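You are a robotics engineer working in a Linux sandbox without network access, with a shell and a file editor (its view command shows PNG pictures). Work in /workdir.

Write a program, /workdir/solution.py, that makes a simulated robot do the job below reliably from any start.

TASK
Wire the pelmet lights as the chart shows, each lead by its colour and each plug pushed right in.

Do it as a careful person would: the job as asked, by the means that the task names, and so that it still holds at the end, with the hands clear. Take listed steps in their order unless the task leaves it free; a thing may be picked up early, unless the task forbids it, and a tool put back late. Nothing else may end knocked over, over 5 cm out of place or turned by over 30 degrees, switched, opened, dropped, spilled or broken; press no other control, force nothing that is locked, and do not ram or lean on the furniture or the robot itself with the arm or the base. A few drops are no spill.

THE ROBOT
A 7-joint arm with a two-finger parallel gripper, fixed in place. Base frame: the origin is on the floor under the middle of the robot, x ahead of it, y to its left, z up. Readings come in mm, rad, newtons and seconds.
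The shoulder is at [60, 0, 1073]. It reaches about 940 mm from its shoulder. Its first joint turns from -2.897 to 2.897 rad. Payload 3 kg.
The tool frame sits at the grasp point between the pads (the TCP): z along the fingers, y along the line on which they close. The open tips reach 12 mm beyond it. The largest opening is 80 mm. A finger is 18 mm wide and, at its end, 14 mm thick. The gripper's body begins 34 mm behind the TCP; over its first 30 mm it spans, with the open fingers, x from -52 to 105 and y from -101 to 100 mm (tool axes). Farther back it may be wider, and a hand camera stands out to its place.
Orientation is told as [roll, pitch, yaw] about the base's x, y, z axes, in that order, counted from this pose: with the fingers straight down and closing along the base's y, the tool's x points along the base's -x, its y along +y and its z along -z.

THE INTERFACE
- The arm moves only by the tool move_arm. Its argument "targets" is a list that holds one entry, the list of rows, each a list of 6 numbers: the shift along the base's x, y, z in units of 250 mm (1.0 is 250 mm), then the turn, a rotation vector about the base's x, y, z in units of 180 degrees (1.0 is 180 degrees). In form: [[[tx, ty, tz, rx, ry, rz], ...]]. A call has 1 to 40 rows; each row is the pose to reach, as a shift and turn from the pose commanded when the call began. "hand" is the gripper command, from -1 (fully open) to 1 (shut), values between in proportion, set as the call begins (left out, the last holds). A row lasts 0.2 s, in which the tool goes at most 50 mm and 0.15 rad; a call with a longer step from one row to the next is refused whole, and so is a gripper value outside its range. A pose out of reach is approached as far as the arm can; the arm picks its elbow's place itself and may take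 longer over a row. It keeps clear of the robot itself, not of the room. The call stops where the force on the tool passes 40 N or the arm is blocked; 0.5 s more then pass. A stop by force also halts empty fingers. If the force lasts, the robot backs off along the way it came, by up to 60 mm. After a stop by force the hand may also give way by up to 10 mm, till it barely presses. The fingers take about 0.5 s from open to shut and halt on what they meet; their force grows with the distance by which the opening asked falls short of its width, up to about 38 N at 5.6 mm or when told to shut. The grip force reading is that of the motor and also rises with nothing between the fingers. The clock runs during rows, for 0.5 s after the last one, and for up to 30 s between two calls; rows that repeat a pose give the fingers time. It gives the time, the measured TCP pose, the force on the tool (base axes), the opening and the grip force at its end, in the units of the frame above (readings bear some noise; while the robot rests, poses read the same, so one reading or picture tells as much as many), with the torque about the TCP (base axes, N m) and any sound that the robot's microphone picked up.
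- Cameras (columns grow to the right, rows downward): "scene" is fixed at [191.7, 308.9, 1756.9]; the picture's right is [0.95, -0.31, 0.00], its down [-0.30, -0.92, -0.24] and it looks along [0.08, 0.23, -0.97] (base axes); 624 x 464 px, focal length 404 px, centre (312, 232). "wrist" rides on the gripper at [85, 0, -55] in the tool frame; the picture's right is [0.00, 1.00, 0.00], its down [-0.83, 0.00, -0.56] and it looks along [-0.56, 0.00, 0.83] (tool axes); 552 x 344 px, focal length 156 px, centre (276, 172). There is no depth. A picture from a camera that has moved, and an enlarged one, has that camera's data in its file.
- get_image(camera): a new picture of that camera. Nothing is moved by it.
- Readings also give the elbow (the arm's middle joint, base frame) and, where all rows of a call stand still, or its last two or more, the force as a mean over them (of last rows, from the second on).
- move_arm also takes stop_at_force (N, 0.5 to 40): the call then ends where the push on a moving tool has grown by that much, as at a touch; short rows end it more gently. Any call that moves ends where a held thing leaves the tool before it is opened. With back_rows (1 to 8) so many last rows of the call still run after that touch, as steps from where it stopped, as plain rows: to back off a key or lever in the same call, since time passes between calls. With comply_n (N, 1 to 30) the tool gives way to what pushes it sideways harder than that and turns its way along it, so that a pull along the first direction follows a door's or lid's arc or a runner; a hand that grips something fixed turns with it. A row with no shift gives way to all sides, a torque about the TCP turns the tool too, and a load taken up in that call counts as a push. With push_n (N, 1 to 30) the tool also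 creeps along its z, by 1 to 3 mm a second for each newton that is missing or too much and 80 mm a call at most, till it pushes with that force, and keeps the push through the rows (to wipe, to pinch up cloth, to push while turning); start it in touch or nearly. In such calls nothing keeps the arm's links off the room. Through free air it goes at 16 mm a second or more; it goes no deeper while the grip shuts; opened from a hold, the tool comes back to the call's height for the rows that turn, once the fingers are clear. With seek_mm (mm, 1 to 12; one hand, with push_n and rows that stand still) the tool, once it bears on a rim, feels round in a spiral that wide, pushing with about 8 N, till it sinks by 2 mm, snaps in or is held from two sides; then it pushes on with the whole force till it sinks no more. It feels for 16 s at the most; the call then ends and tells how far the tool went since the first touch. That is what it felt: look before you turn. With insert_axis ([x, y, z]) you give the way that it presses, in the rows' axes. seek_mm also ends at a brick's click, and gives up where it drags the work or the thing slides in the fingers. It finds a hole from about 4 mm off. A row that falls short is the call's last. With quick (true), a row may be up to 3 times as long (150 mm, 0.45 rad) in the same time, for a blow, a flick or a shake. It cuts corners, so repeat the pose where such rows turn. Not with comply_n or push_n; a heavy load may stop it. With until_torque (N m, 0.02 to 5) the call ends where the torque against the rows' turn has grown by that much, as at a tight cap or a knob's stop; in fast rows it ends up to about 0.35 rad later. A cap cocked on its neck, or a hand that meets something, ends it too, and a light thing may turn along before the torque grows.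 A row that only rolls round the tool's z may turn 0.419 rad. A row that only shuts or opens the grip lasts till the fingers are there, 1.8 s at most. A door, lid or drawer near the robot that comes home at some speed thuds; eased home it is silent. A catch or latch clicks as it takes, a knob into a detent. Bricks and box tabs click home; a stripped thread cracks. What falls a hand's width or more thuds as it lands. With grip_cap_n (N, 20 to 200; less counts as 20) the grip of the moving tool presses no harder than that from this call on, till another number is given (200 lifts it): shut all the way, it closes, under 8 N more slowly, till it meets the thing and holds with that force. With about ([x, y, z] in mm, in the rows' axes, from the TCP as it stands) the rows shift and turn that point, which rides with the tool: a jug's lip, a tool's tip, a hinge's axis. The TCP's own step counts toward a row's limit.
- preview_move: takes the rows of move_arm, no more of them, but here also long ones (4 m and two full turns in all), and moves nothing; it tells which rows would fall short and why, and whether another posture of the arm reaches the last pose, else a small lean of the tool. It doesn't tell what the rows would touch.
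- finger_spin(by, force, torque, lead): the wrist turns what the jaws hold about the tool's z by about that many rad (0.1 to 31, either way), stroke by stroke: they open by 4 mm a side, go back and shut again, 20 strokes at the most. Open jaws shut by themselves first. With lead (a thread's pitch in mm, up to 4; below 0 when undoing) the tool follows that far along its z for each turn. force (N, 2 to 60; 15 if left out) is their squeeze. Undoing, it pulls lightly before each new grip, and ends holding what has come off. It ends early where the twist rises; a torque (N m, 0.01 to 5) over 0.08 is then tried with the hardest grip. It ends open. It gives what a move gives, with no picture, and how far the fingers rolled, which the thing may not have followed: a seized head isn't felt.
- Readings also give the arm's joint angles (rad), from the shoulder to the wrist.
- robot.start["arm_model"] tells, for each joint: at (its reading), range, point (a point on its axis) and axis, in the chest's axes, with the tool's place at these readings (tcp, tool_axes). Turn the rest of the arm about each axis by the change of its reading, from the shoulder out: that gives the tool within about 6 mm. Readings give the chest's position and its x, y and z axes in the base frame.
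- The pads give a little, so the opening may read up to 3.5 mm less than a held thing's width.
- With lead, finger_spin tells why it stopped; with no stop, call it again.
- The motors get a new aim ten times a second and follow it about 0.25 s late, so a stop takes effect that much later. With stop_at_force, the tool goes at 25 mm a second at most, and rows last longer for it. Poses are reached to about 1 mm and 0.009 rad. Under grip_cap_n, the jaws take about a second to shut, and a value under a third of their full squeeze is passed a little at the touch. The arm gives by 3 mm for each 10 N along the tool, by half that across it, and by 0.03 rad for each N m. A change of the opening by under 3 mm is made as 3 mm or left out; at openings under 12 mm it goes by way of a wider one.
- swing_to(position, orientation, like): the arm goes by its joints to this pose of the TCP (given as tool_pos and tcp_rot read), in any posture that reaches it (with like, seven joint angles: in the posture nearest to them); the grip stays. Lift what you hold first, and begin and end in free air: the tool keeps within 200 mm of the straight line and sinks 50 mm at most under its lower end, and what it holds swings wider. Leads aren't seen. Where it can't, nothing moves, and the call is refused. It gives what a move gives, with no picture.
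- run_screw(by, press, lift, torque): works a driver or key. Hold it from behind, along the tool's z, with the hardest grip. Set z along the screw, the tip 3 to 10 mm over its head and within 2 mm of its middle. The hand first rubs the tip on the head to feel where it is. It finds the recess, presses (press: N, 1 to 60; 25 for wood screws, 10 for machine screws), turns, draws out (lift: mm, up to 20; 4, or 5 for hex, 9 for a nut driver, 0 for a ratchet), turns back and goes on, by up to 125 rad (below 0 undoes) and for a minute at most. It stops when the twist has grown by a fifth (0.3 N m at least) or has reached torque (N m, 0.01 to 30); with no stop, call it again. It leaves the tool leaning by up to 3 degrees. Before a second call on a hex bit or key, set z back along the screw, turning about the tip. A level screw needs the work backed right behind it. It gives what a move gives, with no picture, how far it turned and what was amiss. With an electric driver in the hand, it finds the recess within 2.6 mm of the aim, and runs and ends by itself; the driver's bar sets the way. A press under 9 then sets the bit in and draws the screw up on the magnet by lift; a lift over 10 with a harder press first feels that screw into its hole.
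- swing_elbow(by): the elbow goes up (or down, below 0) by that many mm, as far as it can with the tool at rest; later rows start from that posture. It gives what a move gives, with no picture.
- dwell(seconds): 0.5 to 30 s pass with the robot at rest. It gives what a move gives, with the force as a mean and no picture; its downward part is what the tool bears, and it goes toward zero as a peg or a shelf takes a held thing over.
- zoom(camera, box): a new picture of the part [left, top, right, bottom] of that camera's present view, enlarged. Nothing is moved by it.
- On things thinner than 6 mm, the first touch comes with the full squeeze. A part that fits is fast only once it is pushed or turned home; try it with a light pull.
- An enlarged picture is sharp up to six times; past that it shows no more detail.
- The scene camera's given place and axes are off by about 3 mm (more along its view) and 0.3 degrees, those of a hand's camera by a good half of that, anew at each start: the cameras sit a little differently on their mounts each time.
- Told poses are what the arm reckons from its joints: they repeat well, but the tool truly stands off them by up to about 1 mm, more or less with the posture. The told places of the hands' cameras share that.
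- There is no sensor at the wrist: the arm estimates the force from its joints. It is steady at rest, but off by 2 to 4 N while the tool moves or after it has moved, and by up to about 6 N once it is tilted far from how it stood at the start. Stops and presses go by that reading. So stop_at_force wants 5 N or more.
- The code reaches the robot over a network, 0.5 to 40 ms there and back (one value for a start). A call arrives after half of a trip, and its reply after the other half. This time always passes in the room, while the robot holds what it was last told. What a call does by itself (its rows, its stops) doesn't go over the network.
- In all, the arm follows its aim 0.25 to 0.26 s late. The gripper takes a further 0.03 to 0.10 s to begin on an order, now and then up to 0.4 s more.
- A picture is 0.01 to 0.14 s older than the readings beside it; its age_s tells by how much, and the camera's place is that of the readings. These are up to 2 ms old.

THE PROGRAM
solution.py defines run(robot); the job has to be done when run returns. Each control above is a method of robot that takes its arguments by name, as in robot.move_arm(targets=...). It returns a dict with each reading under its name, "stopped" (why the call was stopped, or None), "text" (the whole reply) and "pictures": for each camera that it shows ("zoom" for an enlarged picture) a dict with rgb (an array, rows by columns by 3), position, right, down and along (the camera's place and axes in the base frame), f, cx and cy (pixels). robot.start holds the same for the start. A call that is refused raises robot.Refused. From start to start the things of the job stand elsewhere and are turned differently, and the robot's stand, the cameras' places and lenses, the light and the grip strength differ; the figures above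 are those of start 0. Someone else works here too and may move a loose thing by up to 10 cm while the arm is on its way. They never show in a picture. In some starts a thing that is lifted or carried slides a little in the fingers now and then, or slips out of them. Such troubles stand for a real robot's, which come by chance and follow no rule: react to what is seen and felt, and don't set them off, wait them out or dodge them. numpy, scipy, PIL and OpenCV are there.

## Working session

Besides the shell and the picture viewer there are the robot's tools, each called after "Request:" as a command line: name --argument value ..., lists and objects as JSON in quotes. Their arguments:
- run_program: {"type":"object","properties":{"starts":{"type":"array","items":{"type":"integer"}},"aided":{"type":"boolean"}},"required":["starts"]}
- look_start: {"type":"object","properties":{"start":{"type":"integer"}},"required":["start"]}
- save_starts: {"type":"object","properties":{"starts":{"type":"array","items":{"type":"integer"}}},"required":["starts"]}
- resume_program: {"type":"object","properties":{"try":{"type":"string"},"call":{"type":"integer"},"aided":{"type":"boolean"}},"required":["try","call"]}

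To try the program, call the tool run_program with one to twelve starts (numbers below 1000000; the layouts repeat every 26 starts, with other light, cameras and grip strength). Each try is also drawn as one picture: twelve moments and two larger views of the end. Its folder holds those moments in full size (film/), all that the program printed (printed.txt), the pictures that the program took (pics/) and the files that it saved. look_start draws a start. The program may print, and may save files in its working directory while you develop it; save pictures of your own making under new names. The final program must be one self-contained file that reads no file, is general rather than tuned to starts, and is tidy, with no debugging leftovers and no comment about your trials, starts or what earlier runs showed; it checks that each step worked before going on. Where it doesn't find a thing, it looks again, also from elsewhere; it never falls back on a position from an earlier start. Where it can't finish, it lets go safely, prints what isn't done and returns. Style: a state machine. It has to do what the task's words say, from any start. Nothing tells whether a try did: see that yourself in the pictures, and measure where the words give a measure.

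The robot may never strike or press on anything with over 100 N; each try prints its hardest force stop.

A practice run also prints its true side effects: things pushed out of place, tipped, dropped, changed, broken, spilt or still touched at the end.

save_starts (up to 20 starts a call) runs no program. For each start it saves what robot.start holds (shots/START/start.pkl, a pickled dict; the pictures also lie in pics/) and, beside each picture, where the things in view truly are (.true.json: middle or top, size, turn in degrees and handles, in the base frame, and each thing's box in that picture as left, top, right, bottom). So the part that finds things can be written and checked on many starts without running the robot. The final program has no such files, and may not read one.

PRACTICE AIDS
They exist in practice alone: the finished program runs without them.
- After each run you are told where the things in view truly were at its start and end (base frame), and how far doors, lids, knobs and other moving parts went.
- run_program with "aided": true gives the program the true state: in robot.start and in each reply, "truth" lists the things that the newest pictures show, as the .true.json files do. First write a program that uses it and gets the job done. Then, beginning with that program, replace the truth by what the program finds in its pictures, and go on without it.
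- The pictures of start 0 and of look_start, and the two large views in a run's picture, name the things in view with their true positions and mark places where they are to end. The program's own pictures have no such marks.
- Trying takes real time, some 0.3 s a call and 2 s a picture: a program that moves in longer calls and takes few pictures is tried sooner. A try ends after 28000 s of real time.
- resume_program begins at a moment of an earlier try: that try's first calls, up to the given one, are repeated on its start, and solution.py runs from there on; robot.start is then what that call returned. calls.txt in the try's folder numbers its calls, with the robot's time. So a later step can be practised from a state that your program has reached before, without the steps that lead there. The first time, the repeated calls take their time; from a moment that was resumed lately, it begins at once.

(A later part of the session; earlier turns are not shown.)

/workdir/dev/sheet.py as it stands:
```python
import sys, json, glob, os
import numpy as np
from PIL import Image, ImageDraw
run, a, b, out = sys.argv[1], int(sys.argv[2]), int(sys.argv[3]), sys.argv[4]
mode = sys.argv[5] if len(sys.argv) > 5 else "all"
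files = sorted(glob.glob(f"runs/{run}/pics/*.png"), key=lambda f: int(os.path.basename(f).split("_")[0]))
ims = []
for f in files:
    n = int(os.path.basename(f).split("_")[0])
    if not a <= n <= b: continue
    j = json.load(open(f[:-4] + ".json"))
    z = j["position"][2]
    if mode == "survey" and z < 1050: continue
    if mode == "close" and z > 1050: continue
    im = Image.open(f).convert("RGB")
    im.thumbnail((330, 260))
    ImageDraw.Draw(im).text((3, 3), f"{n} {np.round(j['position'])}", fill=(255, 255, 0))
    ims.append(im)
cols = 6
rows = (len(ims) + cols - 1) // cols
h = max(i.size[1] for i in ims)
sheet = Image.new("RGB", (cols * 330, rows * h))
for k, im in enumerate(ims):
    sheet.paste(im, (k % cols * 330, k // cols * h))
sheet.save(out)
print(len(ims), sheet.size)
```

View /tmp/s1.png

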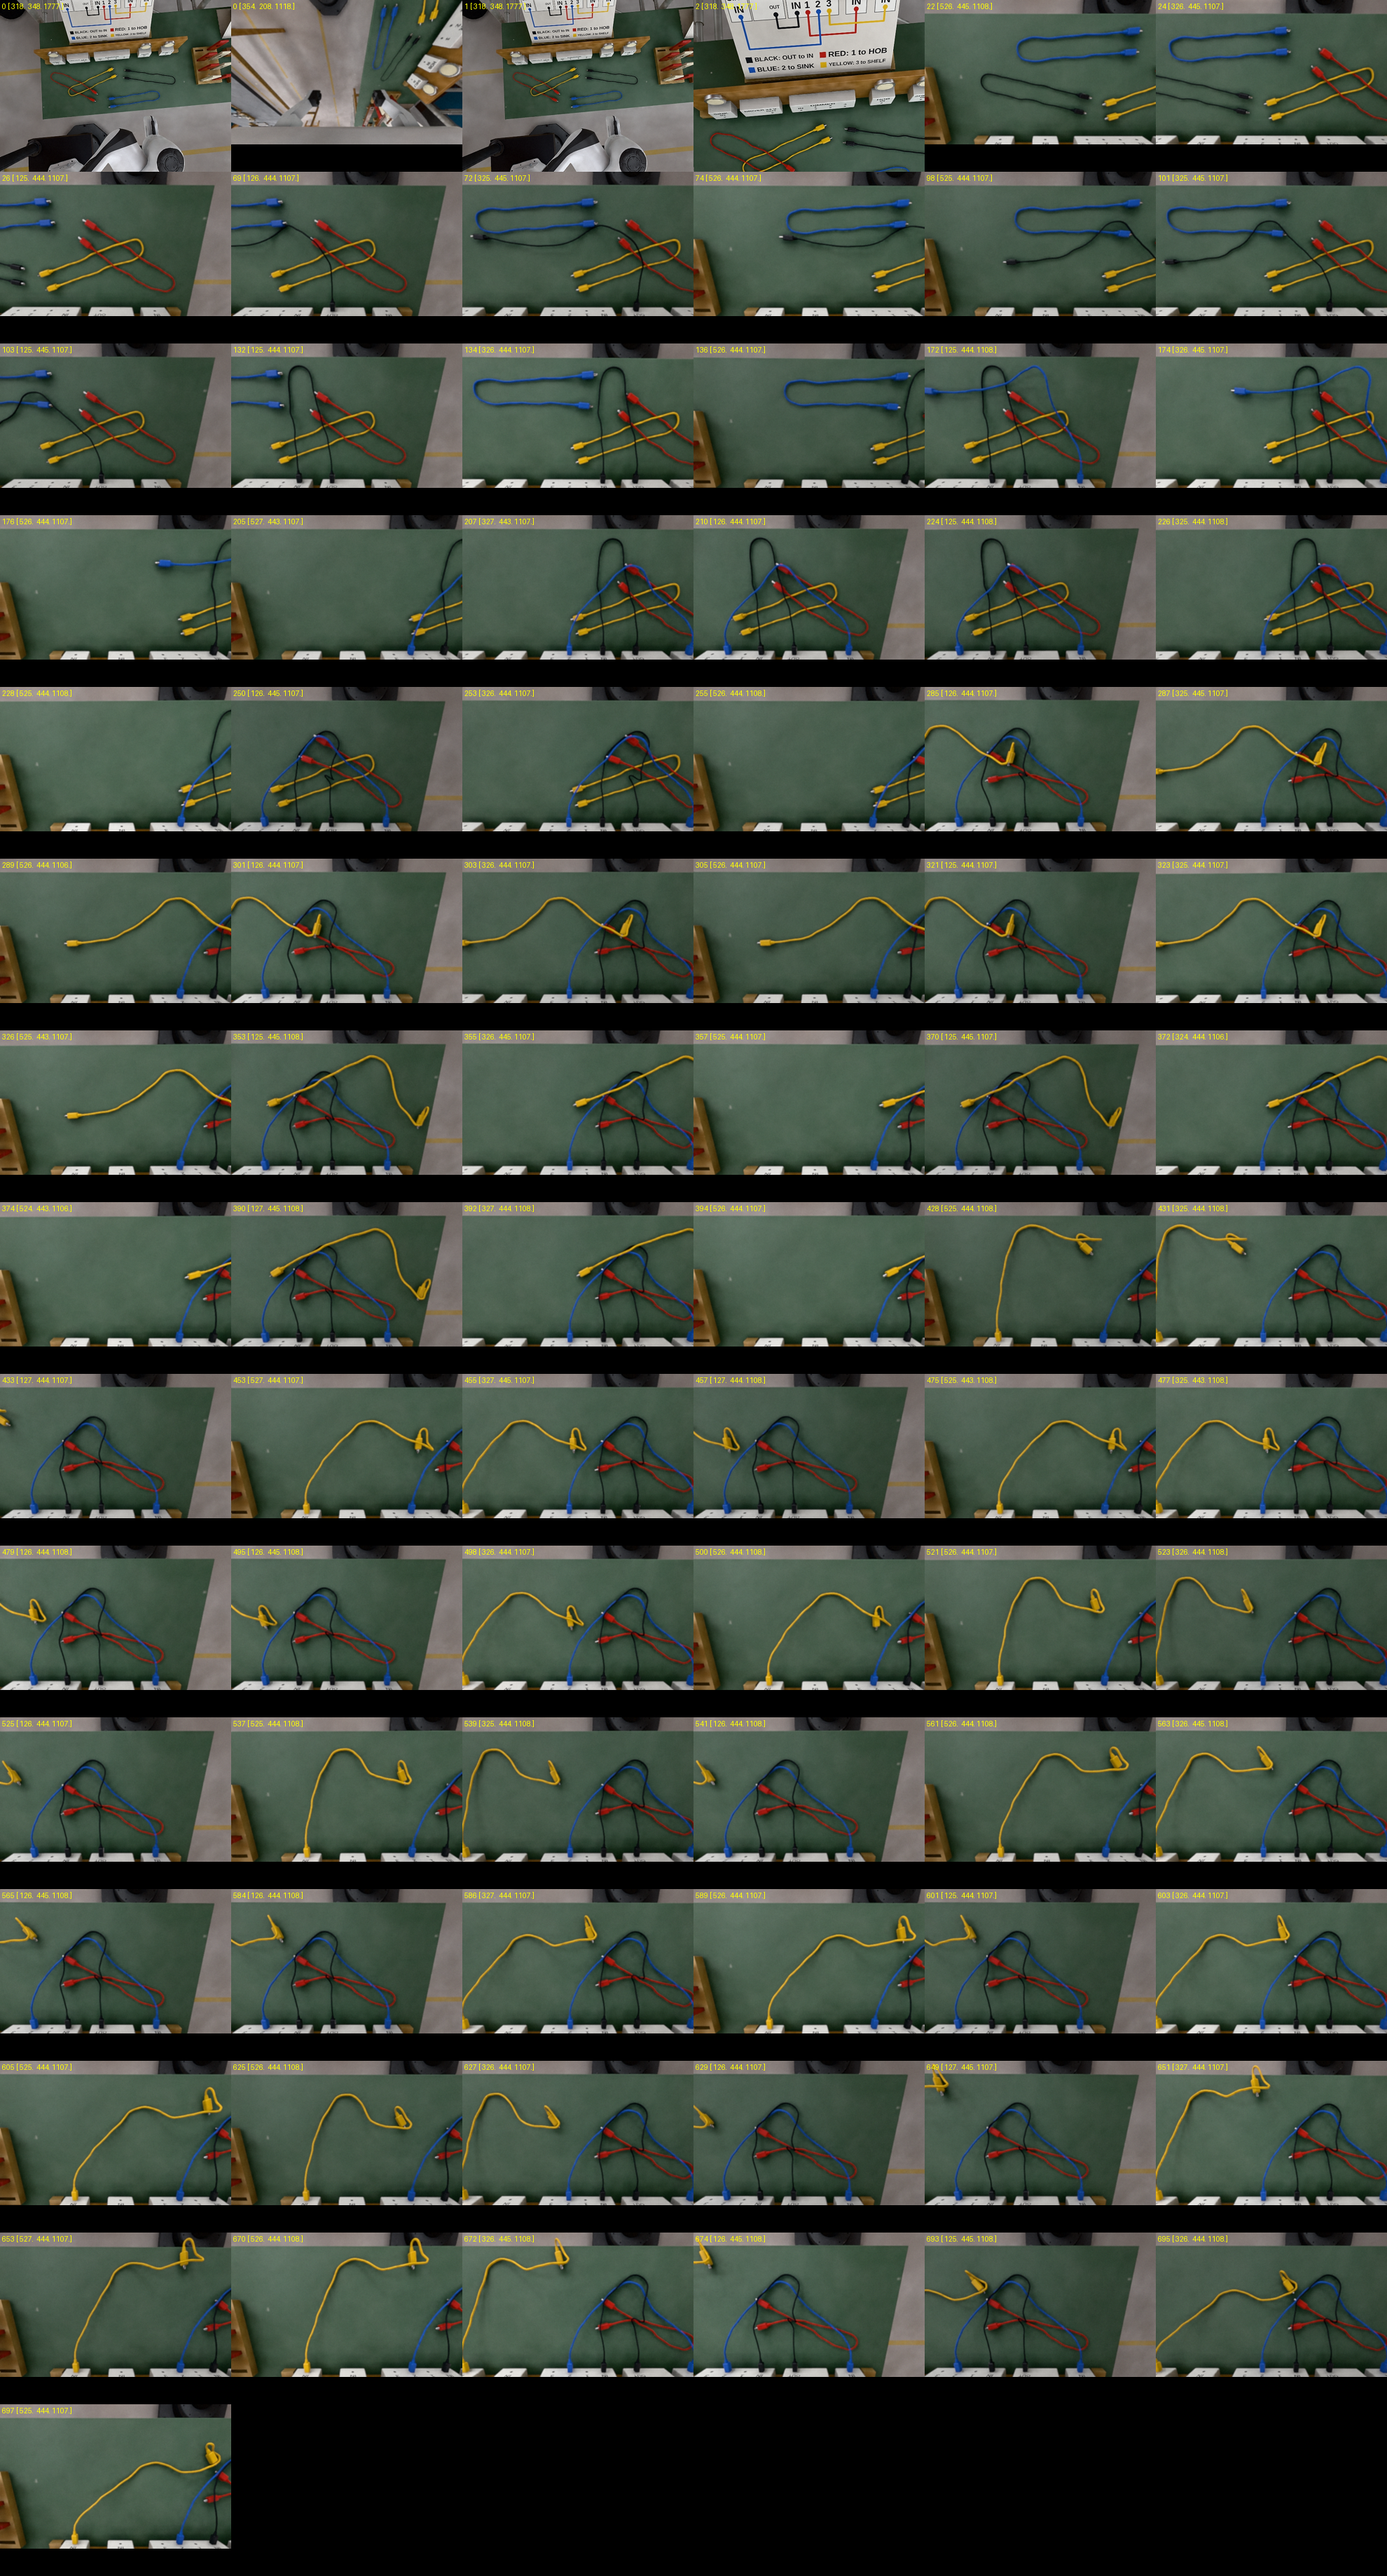

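View /tmp/s2.png

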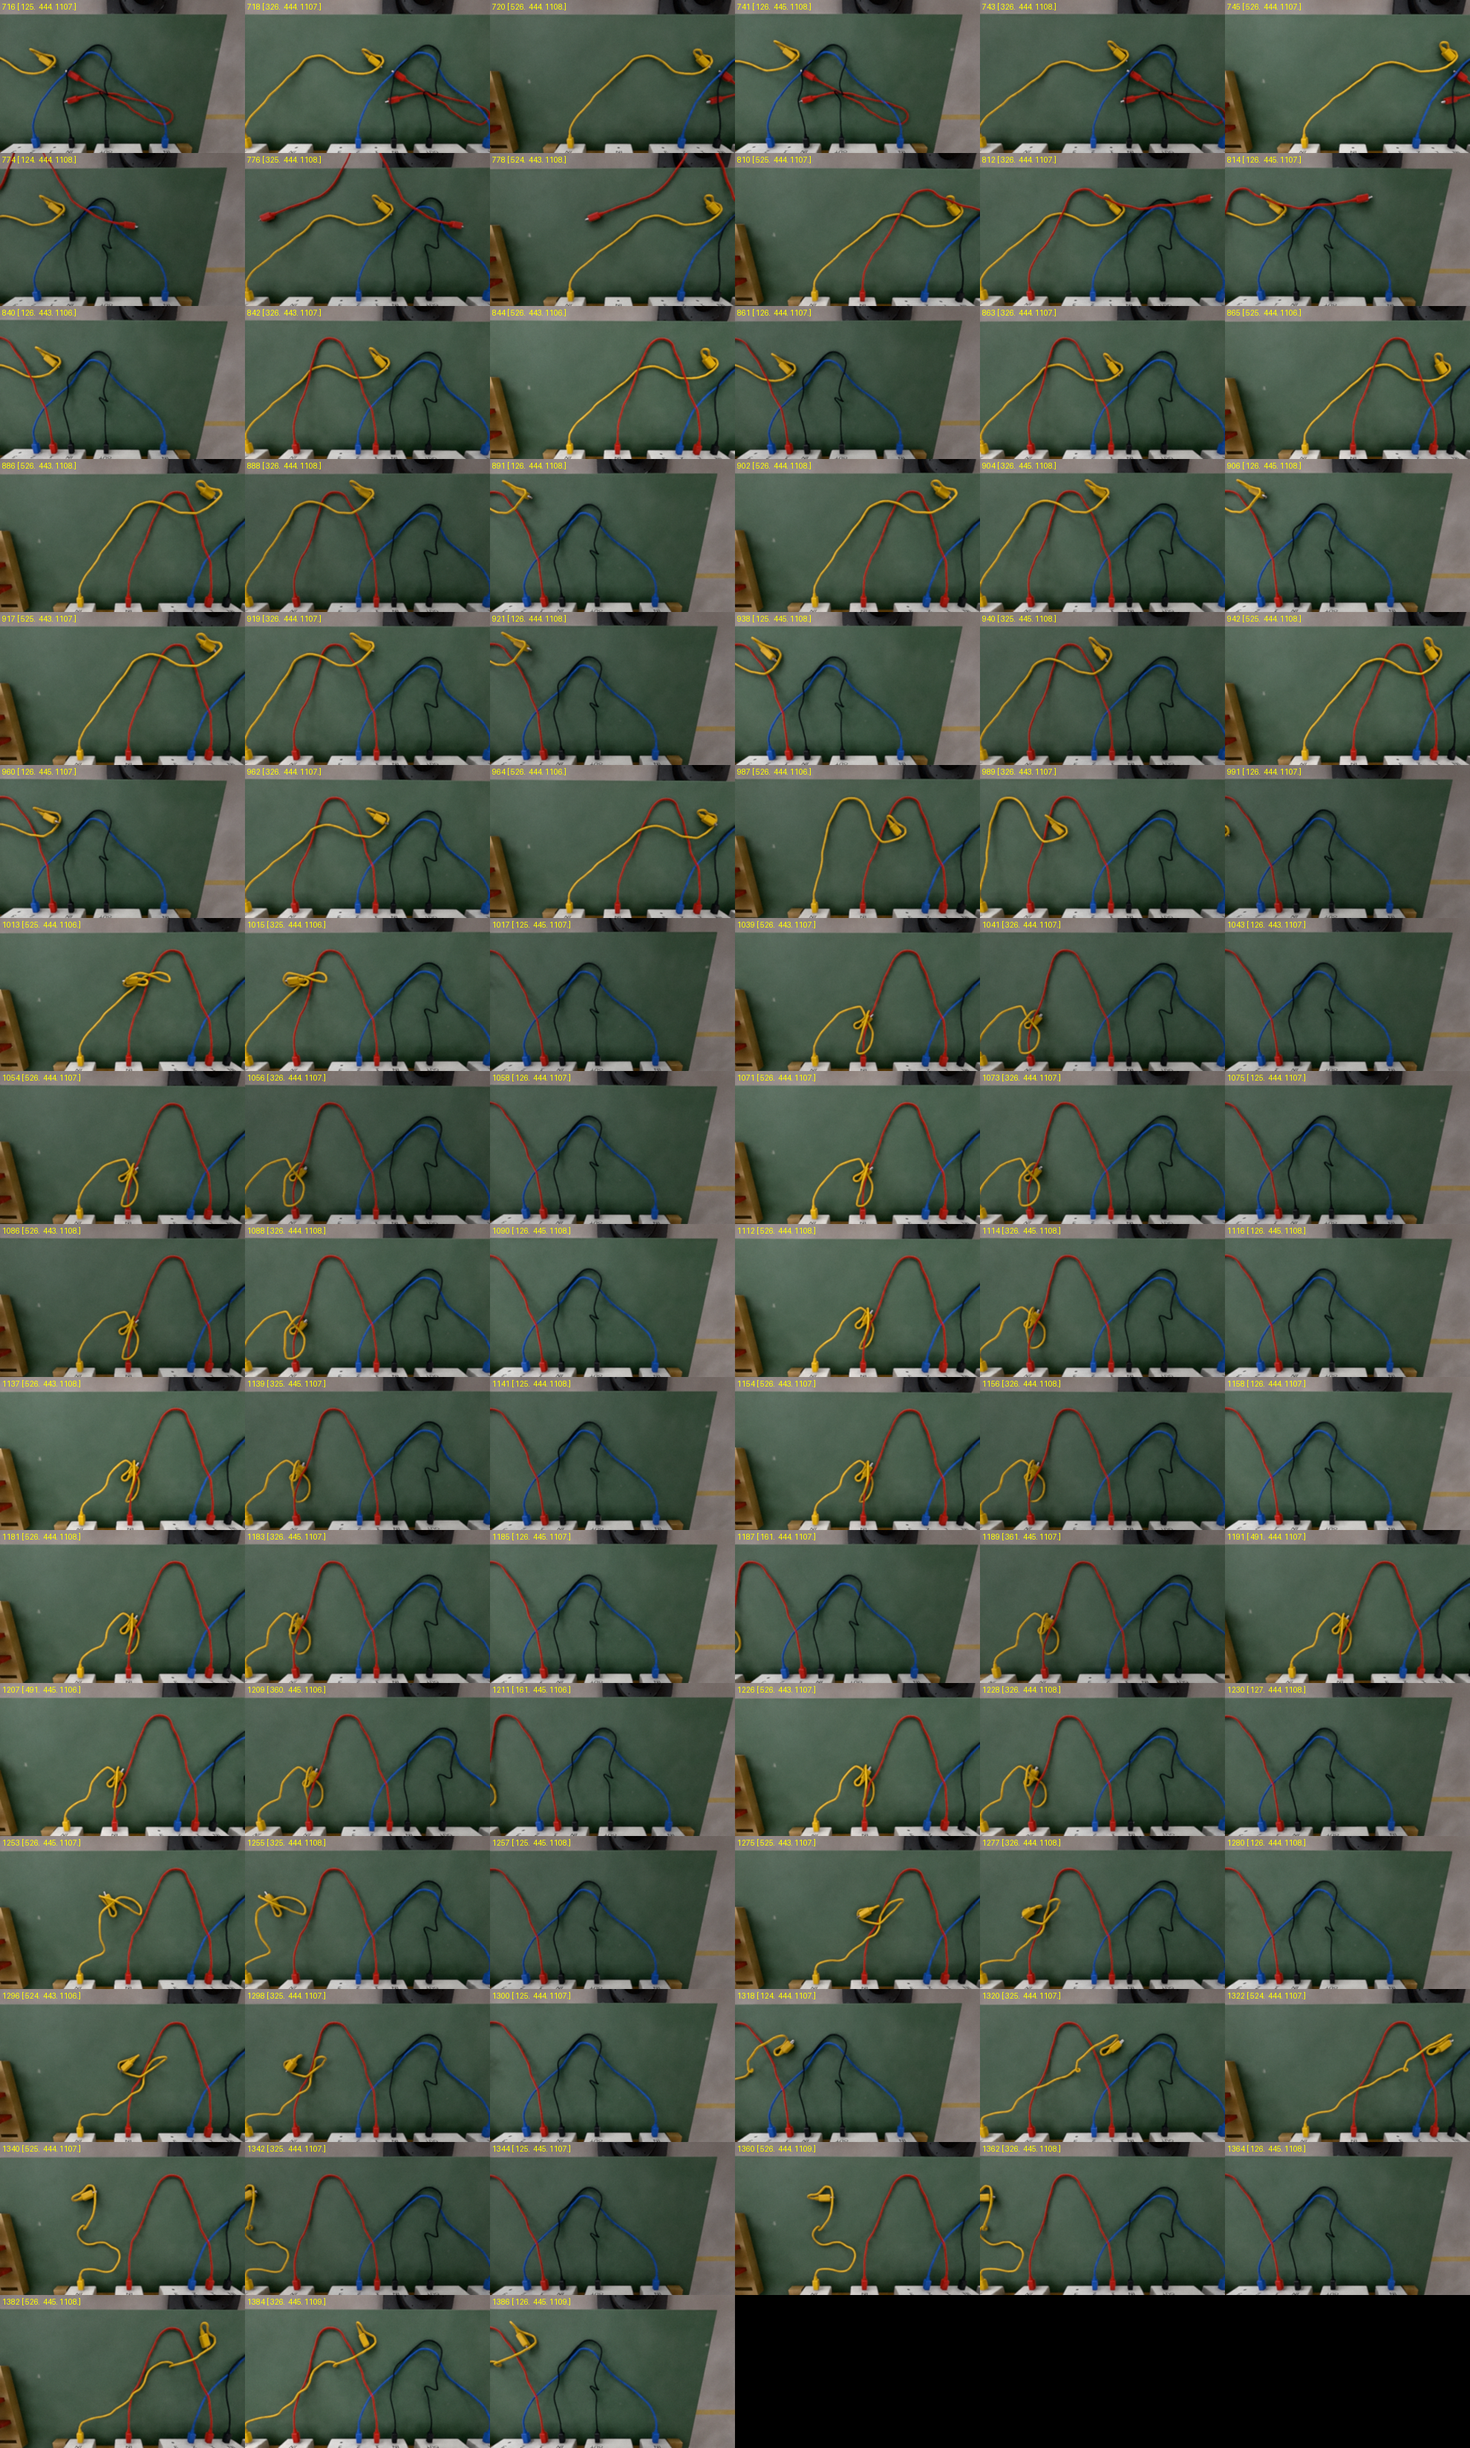

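```bash
cd /workdir; python3 dev/sheet.py 039_start1040 205 660 /tmp/s3.png close; python3 - <<'EOF'
from PIL import Image
ims=[Image.open(f"runs/039_start1040/pics/{n}_zoom.png") for n in ("226","253","287","428")]
print([i.size for i in ims])
w=max(i.size[0] for i in ims); h=max(i.size[1] for i in ims)
s=Image.new("RGB",(2*w,2*h))
for k,i in enumerate(ims): s.paste(i,(k%2*w,k//2*h))
s.save("/tmp/s4.png")
EOF
sed -n 185,260p runs/039_start1040/calls.txt | tr '\n' ';'
```

```text
38 (1980, 1442)
[(552, 344), (552, 344), (552, 344), (552, 344)]
185 542.5 s zoom;186 551.2 s move_arm;187 551.2 s zoom;188 560.0 s move_arm;189 560.0 s zoom;190 565.6 s move_arm;191 569.0 s move_arm;192 569.0 s zoom;193 570.8 s move_arm;194 570.8 s zoom;195 572.6 s move_arm;196 575.9 s move_arm;197 577.7 s move_arm;198 584.8 s move_arm;199 586.5 s move_arm;200 591.8 s move_arm;201 594.1 s move_arm;202 595.7 s move_arm;203 597.8 s move_arm;204 601.1 s move_arm;205 606.6 s move_arm;206 614.3 s move_arm;207 616.8 s swing_to;208 619.4 s move_arm;209 619.4 s zoom;210 628.1 s move_arm;211 628.1 s zoom;212 636.9 s move_arm;213 636.9 s zoom;214 642.3 s move_arm;215 644.4 s move_arm;216 645.4 s move_arm;217 645.4 s zoom;218 646.5 s move_arm;219 646.5 s zoom;220 647.9 s move_arm;221 651.0 s move_arm;222 652.3 s move_arm;223 664.4 s move_arm;224 670.3 s move_arm;225 676.1 s move_arm;226 683.2 s move_arm;227 690.2 s move_arm;228 697.3 s move_arm;229 704.7 s move_arm;230 711.2 s move_arm;231 714.5 s move_arm;232 717.9 s move_arm;233 730.1 s move_arm;234 732.3 s move_arm;235 733.6 s move_arm;236 735.7 s move_arm;237 740.1 s move_arm;238 746.1 s move_arm;239 755.3 s move_arm;240 755.4 s zoom;241 764.1 s move_arm;242 764.1 s zoom;243 772.8 s move_arm;244 772.8 s zoom;245 777.3 s move_arm;246 780.2 s move_arm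;247 780.2 s zoom;248 781.8 s move_arm;249 783.9 s move_arm;250 787.5 s move_arm;251 793.0 s move_arm;252 800.7 s move_arm;253 802.0 s swing_to;254 802.9 s move_arm;255 802.9 s zoom;256 811.7 s move_arm;257 811.7 s zoom;258 820.4 s move_arm;259 820.4 s zoom;260 824.6 s move_arm;
```

View /tmp/s3.png

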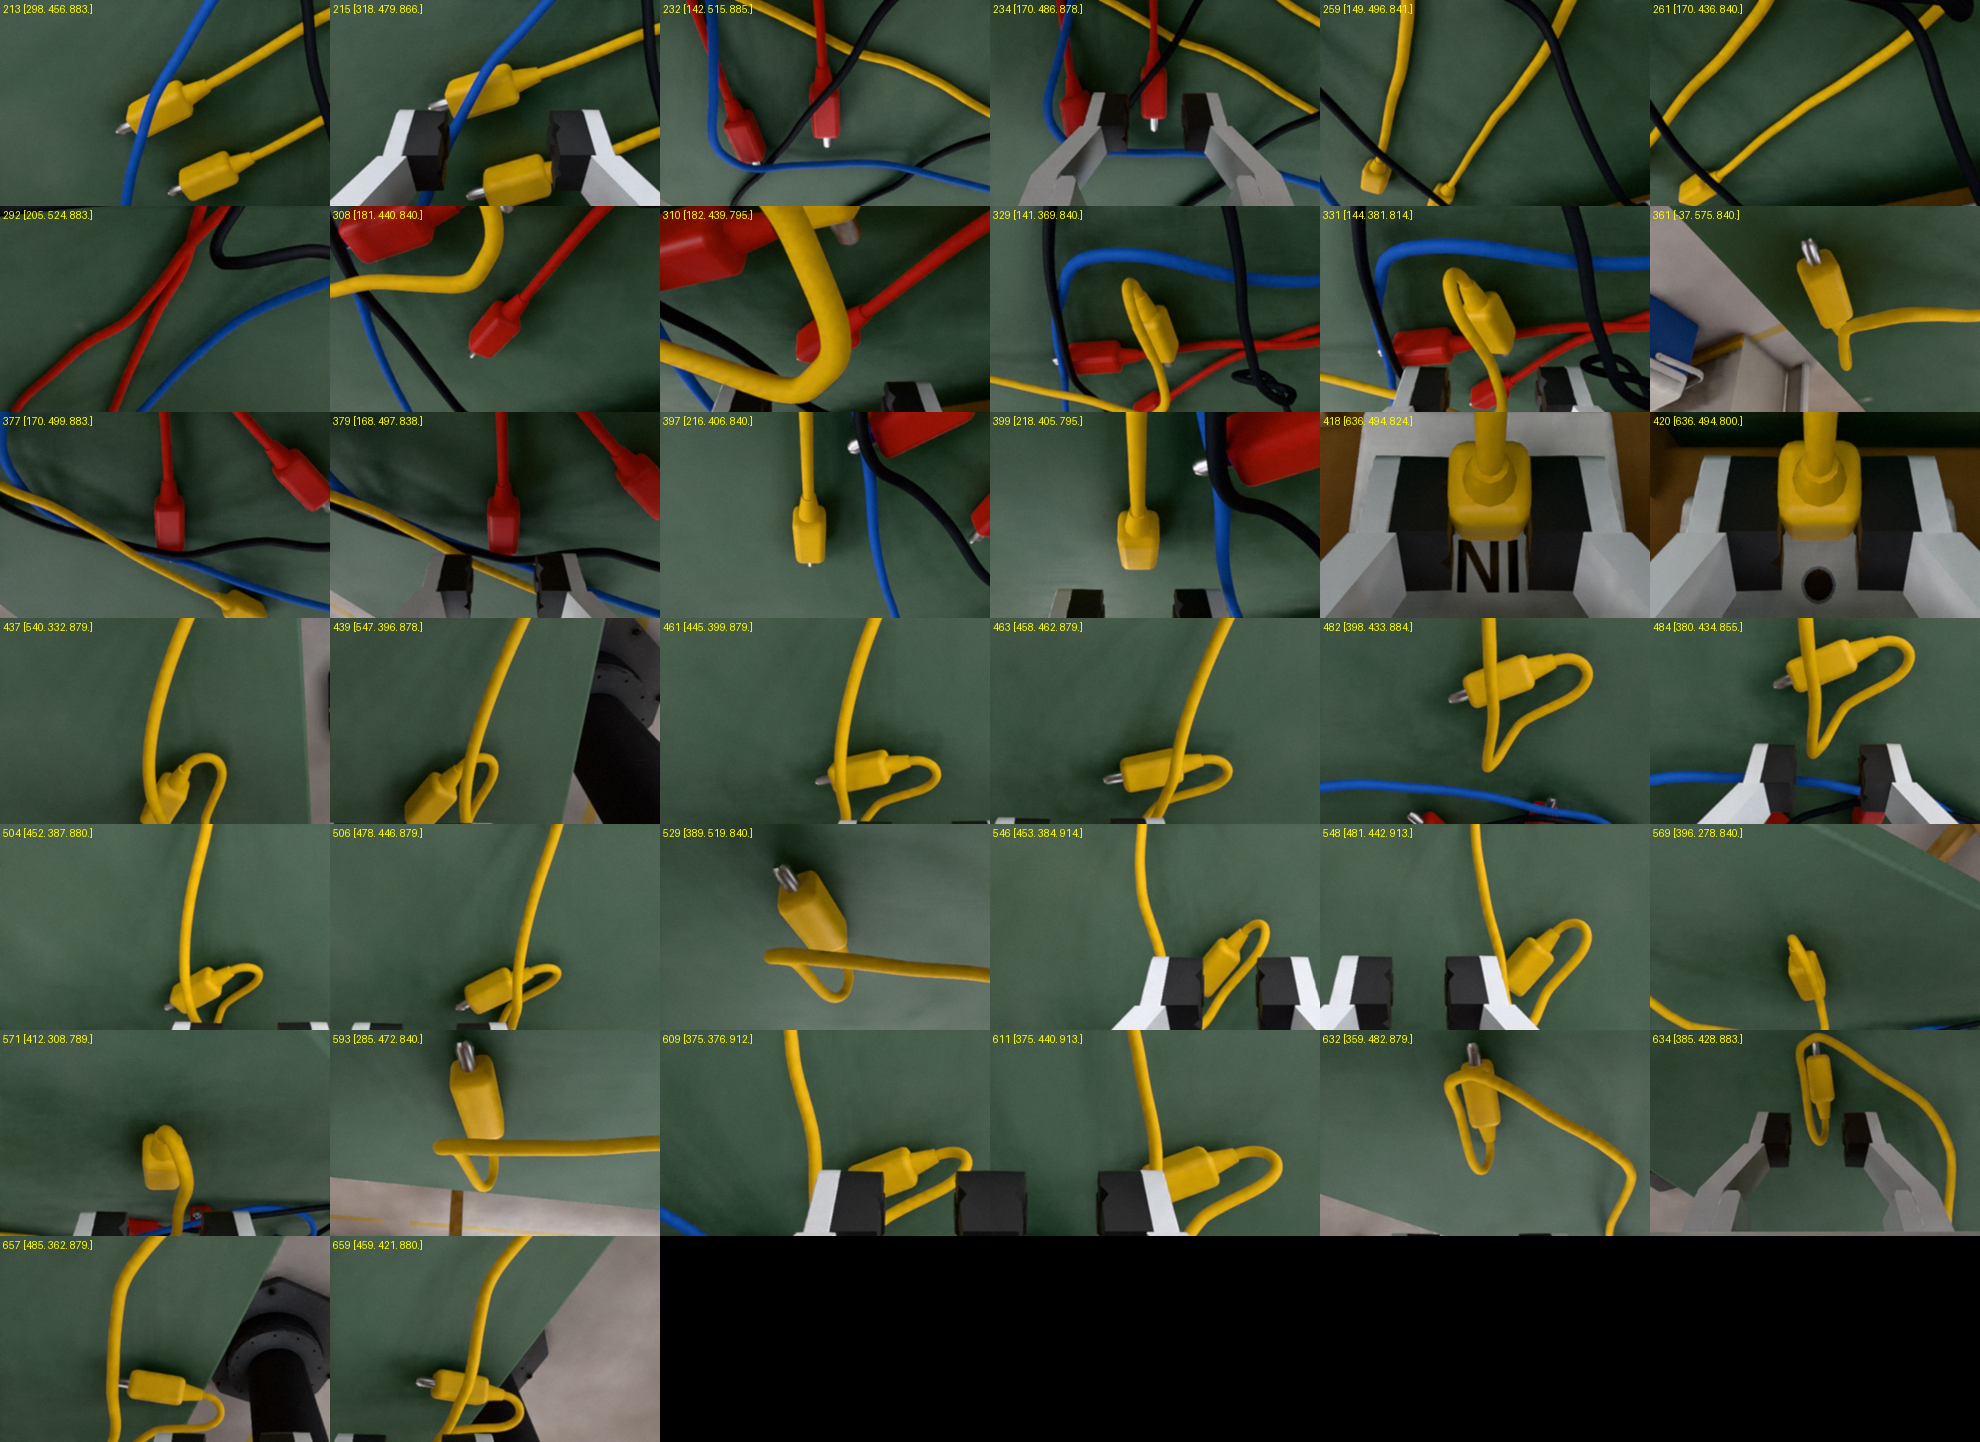

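View /tmp/s4.png

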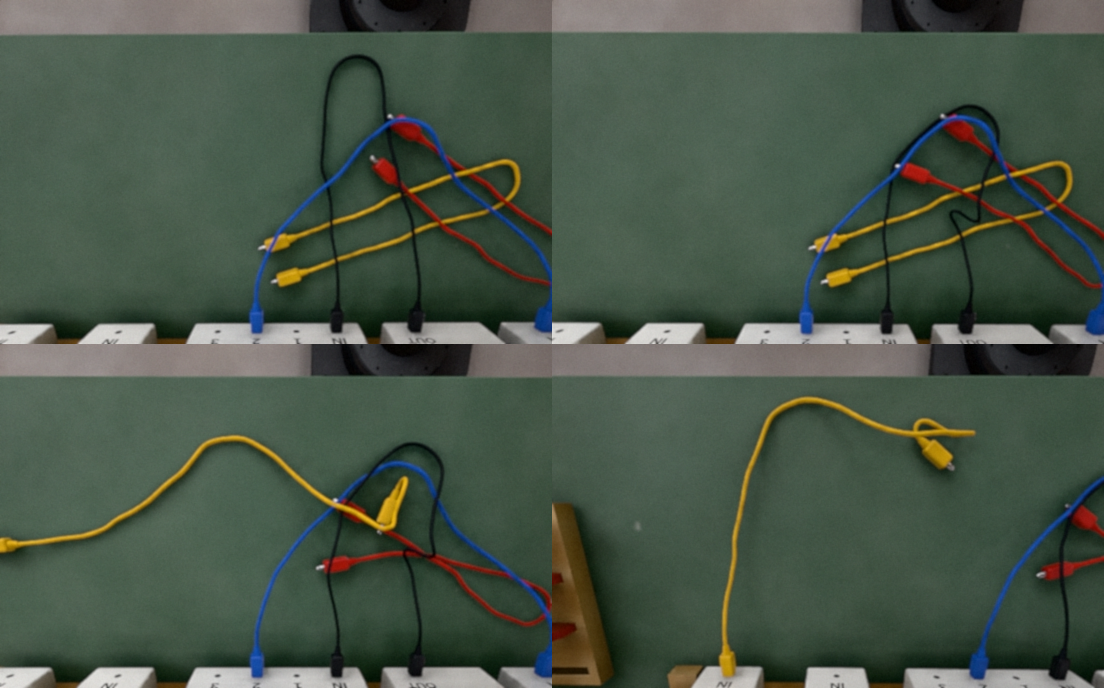

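```bash
cd /workdir; cat dev/ops.py; cat dev/log.py; python3 dev/ops.py 038 | cut -c1-220 | head -150
```

```text
import re,sys,glob
for pre in sys.argv[1:]:
  for d in sorted(glob.glob(f'/workdir/runs/{pre}_start*')):
    ops=[]
    for l in open(d+'/log.txt'):
        n=l[1:l.index(']')]
        m=re.search(r'PLAN (\w+) .*slack ([\d.]+) twist ([-\d.]+) \w+ to (\w+)',l)
        if m: ops.append({'black':'K','red':'R','blue':'B','yellow':'Y'}[m[1]]+(m[4] if m[4]!='None' else ('>P' if 'raised' in l else '>p') if float(m[2])==0 else f'>{float(m[2]):.0f}'))
        elif 'PRESS' in l: ops.append('press'+l.split()[-1])
        elif 'TROUBLE' in l and ops: ops[-1]+='!'+('seen' if 'seen' in l else 'reach' if 'reach' in l else 'snag' if 'asked' in l else 'FORCE' if 'limit' in l else l.split('TROUBLE')[1].strip()[:22].replace(' ','_'))+'@'+n
        elif 'SHAKE' in l and ops: ops[-1]+='~hook@'+n
        elif 'thud' in l and ops: ops[-1]+='~thud@'+n
        elif 'pop' in l and ops: ops[-1]+='~POP@'+n
        elif 'nothing' in l: ops.append('IDLE@'+n)
    print(d.split('/')[-1],' '.join(ops))


LINES = [0]


def log(*a):
    LINES[0] += 1
    if LINES[0] > 3000: raise SystemExit("dev cap")
    def f(v):
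        if isinstance(v, Plug): return f"{v.colour}({v.at[0]:.1f},{v.at[1]:.1f},{v.at[2]:.1f} h{np.degrees(wrap(v.heading)):.0f} p{np.degrees(v.pitch):.1f})"
        if isinstance(v, Pose): return f"({v.at[0]:.1f},{v.at[1]:.1f},{v.at[2]:.1f} h{np.degrees(wrap(v.heading)):.0f} l{np.degrees(v.lean):.0f} r{np.degrees(v.roll):.0f})"
        if isinstance(v, np.ndarray): return str(np.round(v, 1).tolist())
        if isinstance(v, (float, np.floating)): return f"{v:.2f}"
        return str(v)
    with open("log.txt", "a") as o: o.write(f"[{CALLS[0]}] " + " ".join(f(v) for v in a) + "\n")


CALLS = [0]


class Counted:
    def __init__(s, r): s.r = r; s.start = r.start; s.Refused = r.Refused
    def __getattr__(s, n):
        def call(**k):
            CALLS[0] += 1
            import time
            CALLS.append(time.time()) if len(CALLS) == 1 else None
            if CALLS[0] > 1100 or time.time() - CALLS[1] > 9000: raise SystemExit("dev cap")
            out = s.last = getattr(s.r, n)(**k)
            with open("joints.txt","a") as o: o.write(f"{CALLS[0]} {n} real {time.time()-CALLS[1]:.0f} cpu {time.process_time():.0f} sim {out.get('time')} {out.get('joint angles')}\n")
            m = [l for l in out["text"].split("\n") if "heard" in l]
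            st = out.get("stopped") or ""
            if "out of reach" in out["text"]: log("   <", [l[:150] for l in out["text"].split("\n") if "out of reach" in l or "joint angles" in l])
            if m or (st and "as much as was asked" not in st and "it sank" not in st): log("   <", st[:70], m, out.get("force"))
            return out
        return call


PAINT={"black":(255,0,255),"red":(0,0,255),"blue":(255,128,0),"yellow":(0,255,255)}
def draw_survey(S,traces=True):
    base=np.zeros(MAP.shape,np.uint8)
    nearest=np.argmin([np.abs(MAP[...,0]-v.at[0]) for v in S.views],0)
    for n,v in enumerate(S.views): base[nearest==n]=np.clip(v.sample(v.rgb,MAP)*1.5,0,255)[nearest==n]
    o=base[:,:,::-1].copy()
    for k,c in PAINT.items():
        if k in S.maps: o[S.maps[k]]=(np.array(c)*0.6)
    P=lambda p:tuple(int(round(t)) for t in (p[:2]-MAP_CORNER[:2]))
    for c in COLOURS:
        for k,p in enumerate(S.plugs[c]):
            cv2.arrowedLine(o,P(p.point(-14)),P(p.point(30)),(255,255,255),1,tipLength=0.2)
        ends=S.plugs[c]+[p for p in S.plugs_in.values() if p.colour==c]
        if traces and ends:
            t=S.trace(ends[0])
            for q in t: cv2.circle(o,P(q),1,(0,255,0),-1)
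    return o[::-1].copy()

def dump(S,n):
    import pickle
    cv2.imwrite(f"s{n:02d}.png",draw_survey(S))


def truth(arm,axes):
    m=arm.measured
    for t in arm.robot.last.get('truth',[]):
        if t['name'].endswith(' plug') and np.linalg.norm(arm.frame.from_base(t['centre'])-m.at)<25:
            log("   truth",(arm.frame.from_base(t['centre'])-m.at)@axes,"tilt",t['tilt'])


def truth_near(arm,plug):
    for t in arm.robot.last.get('truth',[]):
        if t['name']==plug.colour+' plug' and np.linalg.norm(arm.frame.from_base(t['centre'])-plug.at)<20:
            log("   lies",arm.frame.from_base(t['centre']),"tilt",t['tilt'])


def true_gaps(arm):
    out={}
    for t in arm.robot.last.get('truth',[]):
        if t['name'].endswith(' plug'):
            p=arm.frame.from_base(t['centre']); k=int(np.argmin(np.abs(SOCKETS[:,0]-p[0])))
            if abs(p[2]-50)<8 and abs(p[0]-SOCKETS[k,0])<8: out[k]=round(float(-p[1]-14),1)
    if out: log("   true gaps",dict(sorted(out.items())))
038_start523 K1 K2 B0 B4 Y>P!snag@165 Y>p R>54 R6 R>P R3!the_plug_sits_askew_in@329 R3 Y7 press7 Y>66!seen@435 Y>P Y5
038_start551 K>p Y7 Y>66 Y5 B0 B>42 B4 K1 R>p!the_arm_fell_short@265 K2 R6 R3
038_start597 Y>p K1 K>P K2 Y>P!reach@127 Y>102~hook@163 R>P B0 B>90~hook@253 B4 R>P!snag@302 R>P R6 R3 Y7 Y>66 Y5
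038_start604 K>66 Y7 Y>66~thud@104 Y>66 Y5 R>P R6 R3 K1 K>P K2 B0 B>54!seen@372~thud@378 B>54 B4
038_start639 K1 K>P K2 Y>54 Y7 Y>114~hook@188~thud@196~hook@197 Y>p!a_finger_came_down_on_@213 Y>198~hook@241 Y5 B4 B0 R6 R3
038_start651 K1 K2 Y7 Y>P Y5 B4 B>P B0 R6!the_arm_fell_short@277 R6 R3
038_start687 Y7 Y5 K>P!snag@95 K>300~hook@131 B0 B>60 B>p B4 R6 R3 K1 K2
038_start716 Y>150~hook@45 K>P K2 K>126~hook@123 K1 R>84~hook@181 R6 R3 Y7 Y>30 Y>P Y>42!the_fingers_shut_to_0_@346 Y>114!snag@369 Y5!the_plug_sits_askew_in@398 Y>P Y5!the_plug_does_not_snap@479 Y>P Y>30~thud@530 Y5!seen
038_start751 K>66 Y>42 K1 K>P!reach@98 K>42 K2 B0 B4 Y7 Y5 R>138~hook@320 R6 R>P R3
038_start773 Y>p K>96~hook@62 Y7 Y5 B>42 K>42 R>42 R6 R3!the_plug_sits_askew_in@280 R3 K1 K>P K2 B0 B>P B4
038_start788 K>p K1 K2 Y>66 R>P R6 R3 Y7 Y5!the_arm_fell_short@266 Y>66 Y>p!reach@304 Y>72~hook@332 Y5 B>P B0 B>54 B>p B4
038_start809 K1 K2 B0 B4 R6!snag@200 Y>P~thud@224!snag@225 R6 R3 Y>66 Y7 Y5
```

```bash
cd /workdir; python3 dev/sheet.py 038_start716 0 900 /tmp/s1.png survey; ls dev; cat dev/svn.py; cat dev/mkx.py
```

```text
97 (1980, 4165)
__pycache__
_x.py
a1.py
bf.py
boards.json
colstat.py
dl.py
e1.py
ed.py
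geo.py
geo2.py
geo3.py
gl.py
h_0.0.txt
h_0.05.txt
h_30.txt
h_9.txt
h_after.txt
h_before.txt
held.py
hov.py
hovers.pkl
hv2.py
last.py
lay.py
lg.sh
lib.py
lint.py
log.py
m0.png
m1.png
m2.png
mkx.py
mont.py
ops.py
plugstat.py
pp.py
pr.py
replay.py
rg.sh
sheet.py
sm.sh
starts.py
sv.py
svn.py
t2.py
t81.py
t_c.py
t_cal.py
t_cal2.py
t_chart.py
t_chart2.py
t_fb.py
t_h.py
t_h2.py
t_h3.py
t_h4.py
t_ik.py
t_lean.py
t_p2.py
t_plan.py
t_reach.py
t_seat.py
t_sing.py
tfeas.py
tflip.py
tg.py
trueboards.json
tsw.py
ttw.py
x1.py
x2.py
x3.py
x4.py
x5.py
# svn.py cols run:call ...  -> the surveys' middle/nearest raw maps (plain) that end at the given calls
exec(open('/workdir/dev/dl.py').read())
ims=[]
for a in sys.argv[2:]:
    run,cs=a.split(':'); d='/workdir/runs/'+run; F=frame_of(d); ce=cam_of(d)
    zs=[int(l.split()[0]) for l in open(d+'/joints.txt') if l.split()[1]=='zoom']
    for c in cs.split(','):
        i=zs.index(int(c)); V=[View(pic(call_pic(d,z)),F).corrected(ce) for z in zs[i-2:i+1]]
        M=plane(np.array([-470.,-350,3]),X,Y,920,470,1.4)
        nearest=np.argmin([np.abs(M[...,0]-v.at[0]) for v in V],0); o=np.zeros(M.shape,np.uint8)
        for n,v in enumerate(V): o[nearest==n]=np.clip(v.sample(v.rgb,M)*1.5,0,255)[nearest==n]
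        o=o[::-1,:,::-1].copy(); cv2.putText(o,run[9:]+' '+c,(5,20),0,0.6,(255,0,255),2); ims.append(o)
cols=int(sys.argv[1]); ims+=[ims[0]*0]*(-len(ims)%cols)
cv2.imwrite('/workdir/dev/m0.png',np.vstack([np.hstack(ims[r:r+cols]) for r in range(0,len(ims),cols)]))
# usage: mkx.py run_start exp.py  -> builds solution.py for a resumed experiment
exec(open('/workdir/dev/dl.py').read())
d='/workdir/runs/'+sys.argv[1]
i=int(d.split('start')[-1])
S=pickle.load(open(f'/workdir/shots/{i}/start.pkl','rb'))
P={k:(np.array(v).tolist() if k!='rgb' else None) for k,v in S['pictures']['wrist'].items()}
P2={k:(np.array(v).tolist() if k!='rgb' else None) for k,v in S['pictures']['scene'].items()}
st={k:S[k] for k in ('arm_model','chest position','tool_pos','tcp_rot','opening')}
F=frame_of(d)
head=f'''
ST={json.loads(json.dumps(st,default=lambda a:np.array(a).tolist()))!r}
PW={P!r}
PS={P2!r}
def resumed(robot):
    r=Counted(robot); now=robot.start
    pw={{k:np.array(v) for k,v in PW.items()}}; pw['rgb']=np.zeros((344,552,3),np.uint8)
    ps={{k:np.array(v) for k,v in PS.items()}}; ps['rgb']=np.zeros((464,624,3),np.uint8)
    r.start=dict(ST,pictures={{'wrist':pw,'scene':ps}})
    job=Job(r); a=job.arm
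    a.frame=Frame({F.origin.tolist()},{F.yaw}); a.camera_errors['wrist']=np.array({cam_of(d).tolist()})
    a.reading=r.dwell(seconds=0.5); a.settle(); a.opening=0 if a.reading['opening']<16 else a.reading['opening']
    job.chart=['blue','black','black','red','blue','yellow','red','yellow']
    return job
def P_(*a):
    log(*a); print(open('log.txt').read().splitlines()[-1])
def tr(a,label=''):
    a.robot.zoom(camera='wrist',box=[200,100,350,200]); m=a.measured
    axes=m.axes@Pose(0,0.0,LEAN).axes.T
    for t in a.robot.last.get('truth',[]):
        if t['name'].endswith(' plug') and np.linalg.norm(a.frame.from_base(t['centre'])-m.at)<40:
            P_(label,'hand',m,'plug',a.frame.from_base(t['centre']),'inhand',(a.frame.from_base(t['centre'])-m.at)@axes,'tilt',t['tilt'],t.get('foot_top_z'),'F',np.array(a.reading['force'])@a.frame.axes,'T',np.array(a.reading['torque'])@a.frame.axes*1000)
'''
open('/workdir/dev/_x.py','w').write(head+open(sys.argv[2]).read())
os.system('/workdir/build.sh dev/log.py dev/_x.py')
```

View /tmp/s1.png

```text
read_image /tmp/s1.png failed: ret.returncode=1, ret.stderr=b'convert: the picture is 1980x4165 pixels; each side may be at most 4096\n'
```

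```bash
cd /workdir; python3 dev/sheet.py 038_start716 200 520 /tmp/s1.png survey; python3 dev/ops.py 038 | grep 716
```

```text
30 (1980, 1030)
038_start716 Y>150~hook@45 K>P K2 K>126~hook@123 K1 R>84~hook@181 R6 R3 Y7 Y>30 Y>P Y>42!the_fingers_shut_to_0_@346 Y>114!snag@369 Y5!the_plug_sits_askew_in@398 Y>P Y5!the_plug_does_not_snap@479 Y>P Y>30~thud@530 Y5!seen@538 B4 B0 Y5!seen@621 Y5!seen@638 Y>42!snag@661~POP@666 Y7 Y>P Y5!the_fingers_shut_to_18@743 Y>P Y5!the_fingers_shut_to_18@785 Y>P!reach@802 Y>36 Y5!the_fingers_shut_to_18@846 Y5!the_fingers_shut_to_18@866 Y>114!snag@889 Y>198!snag@914 Y>P Y5
```

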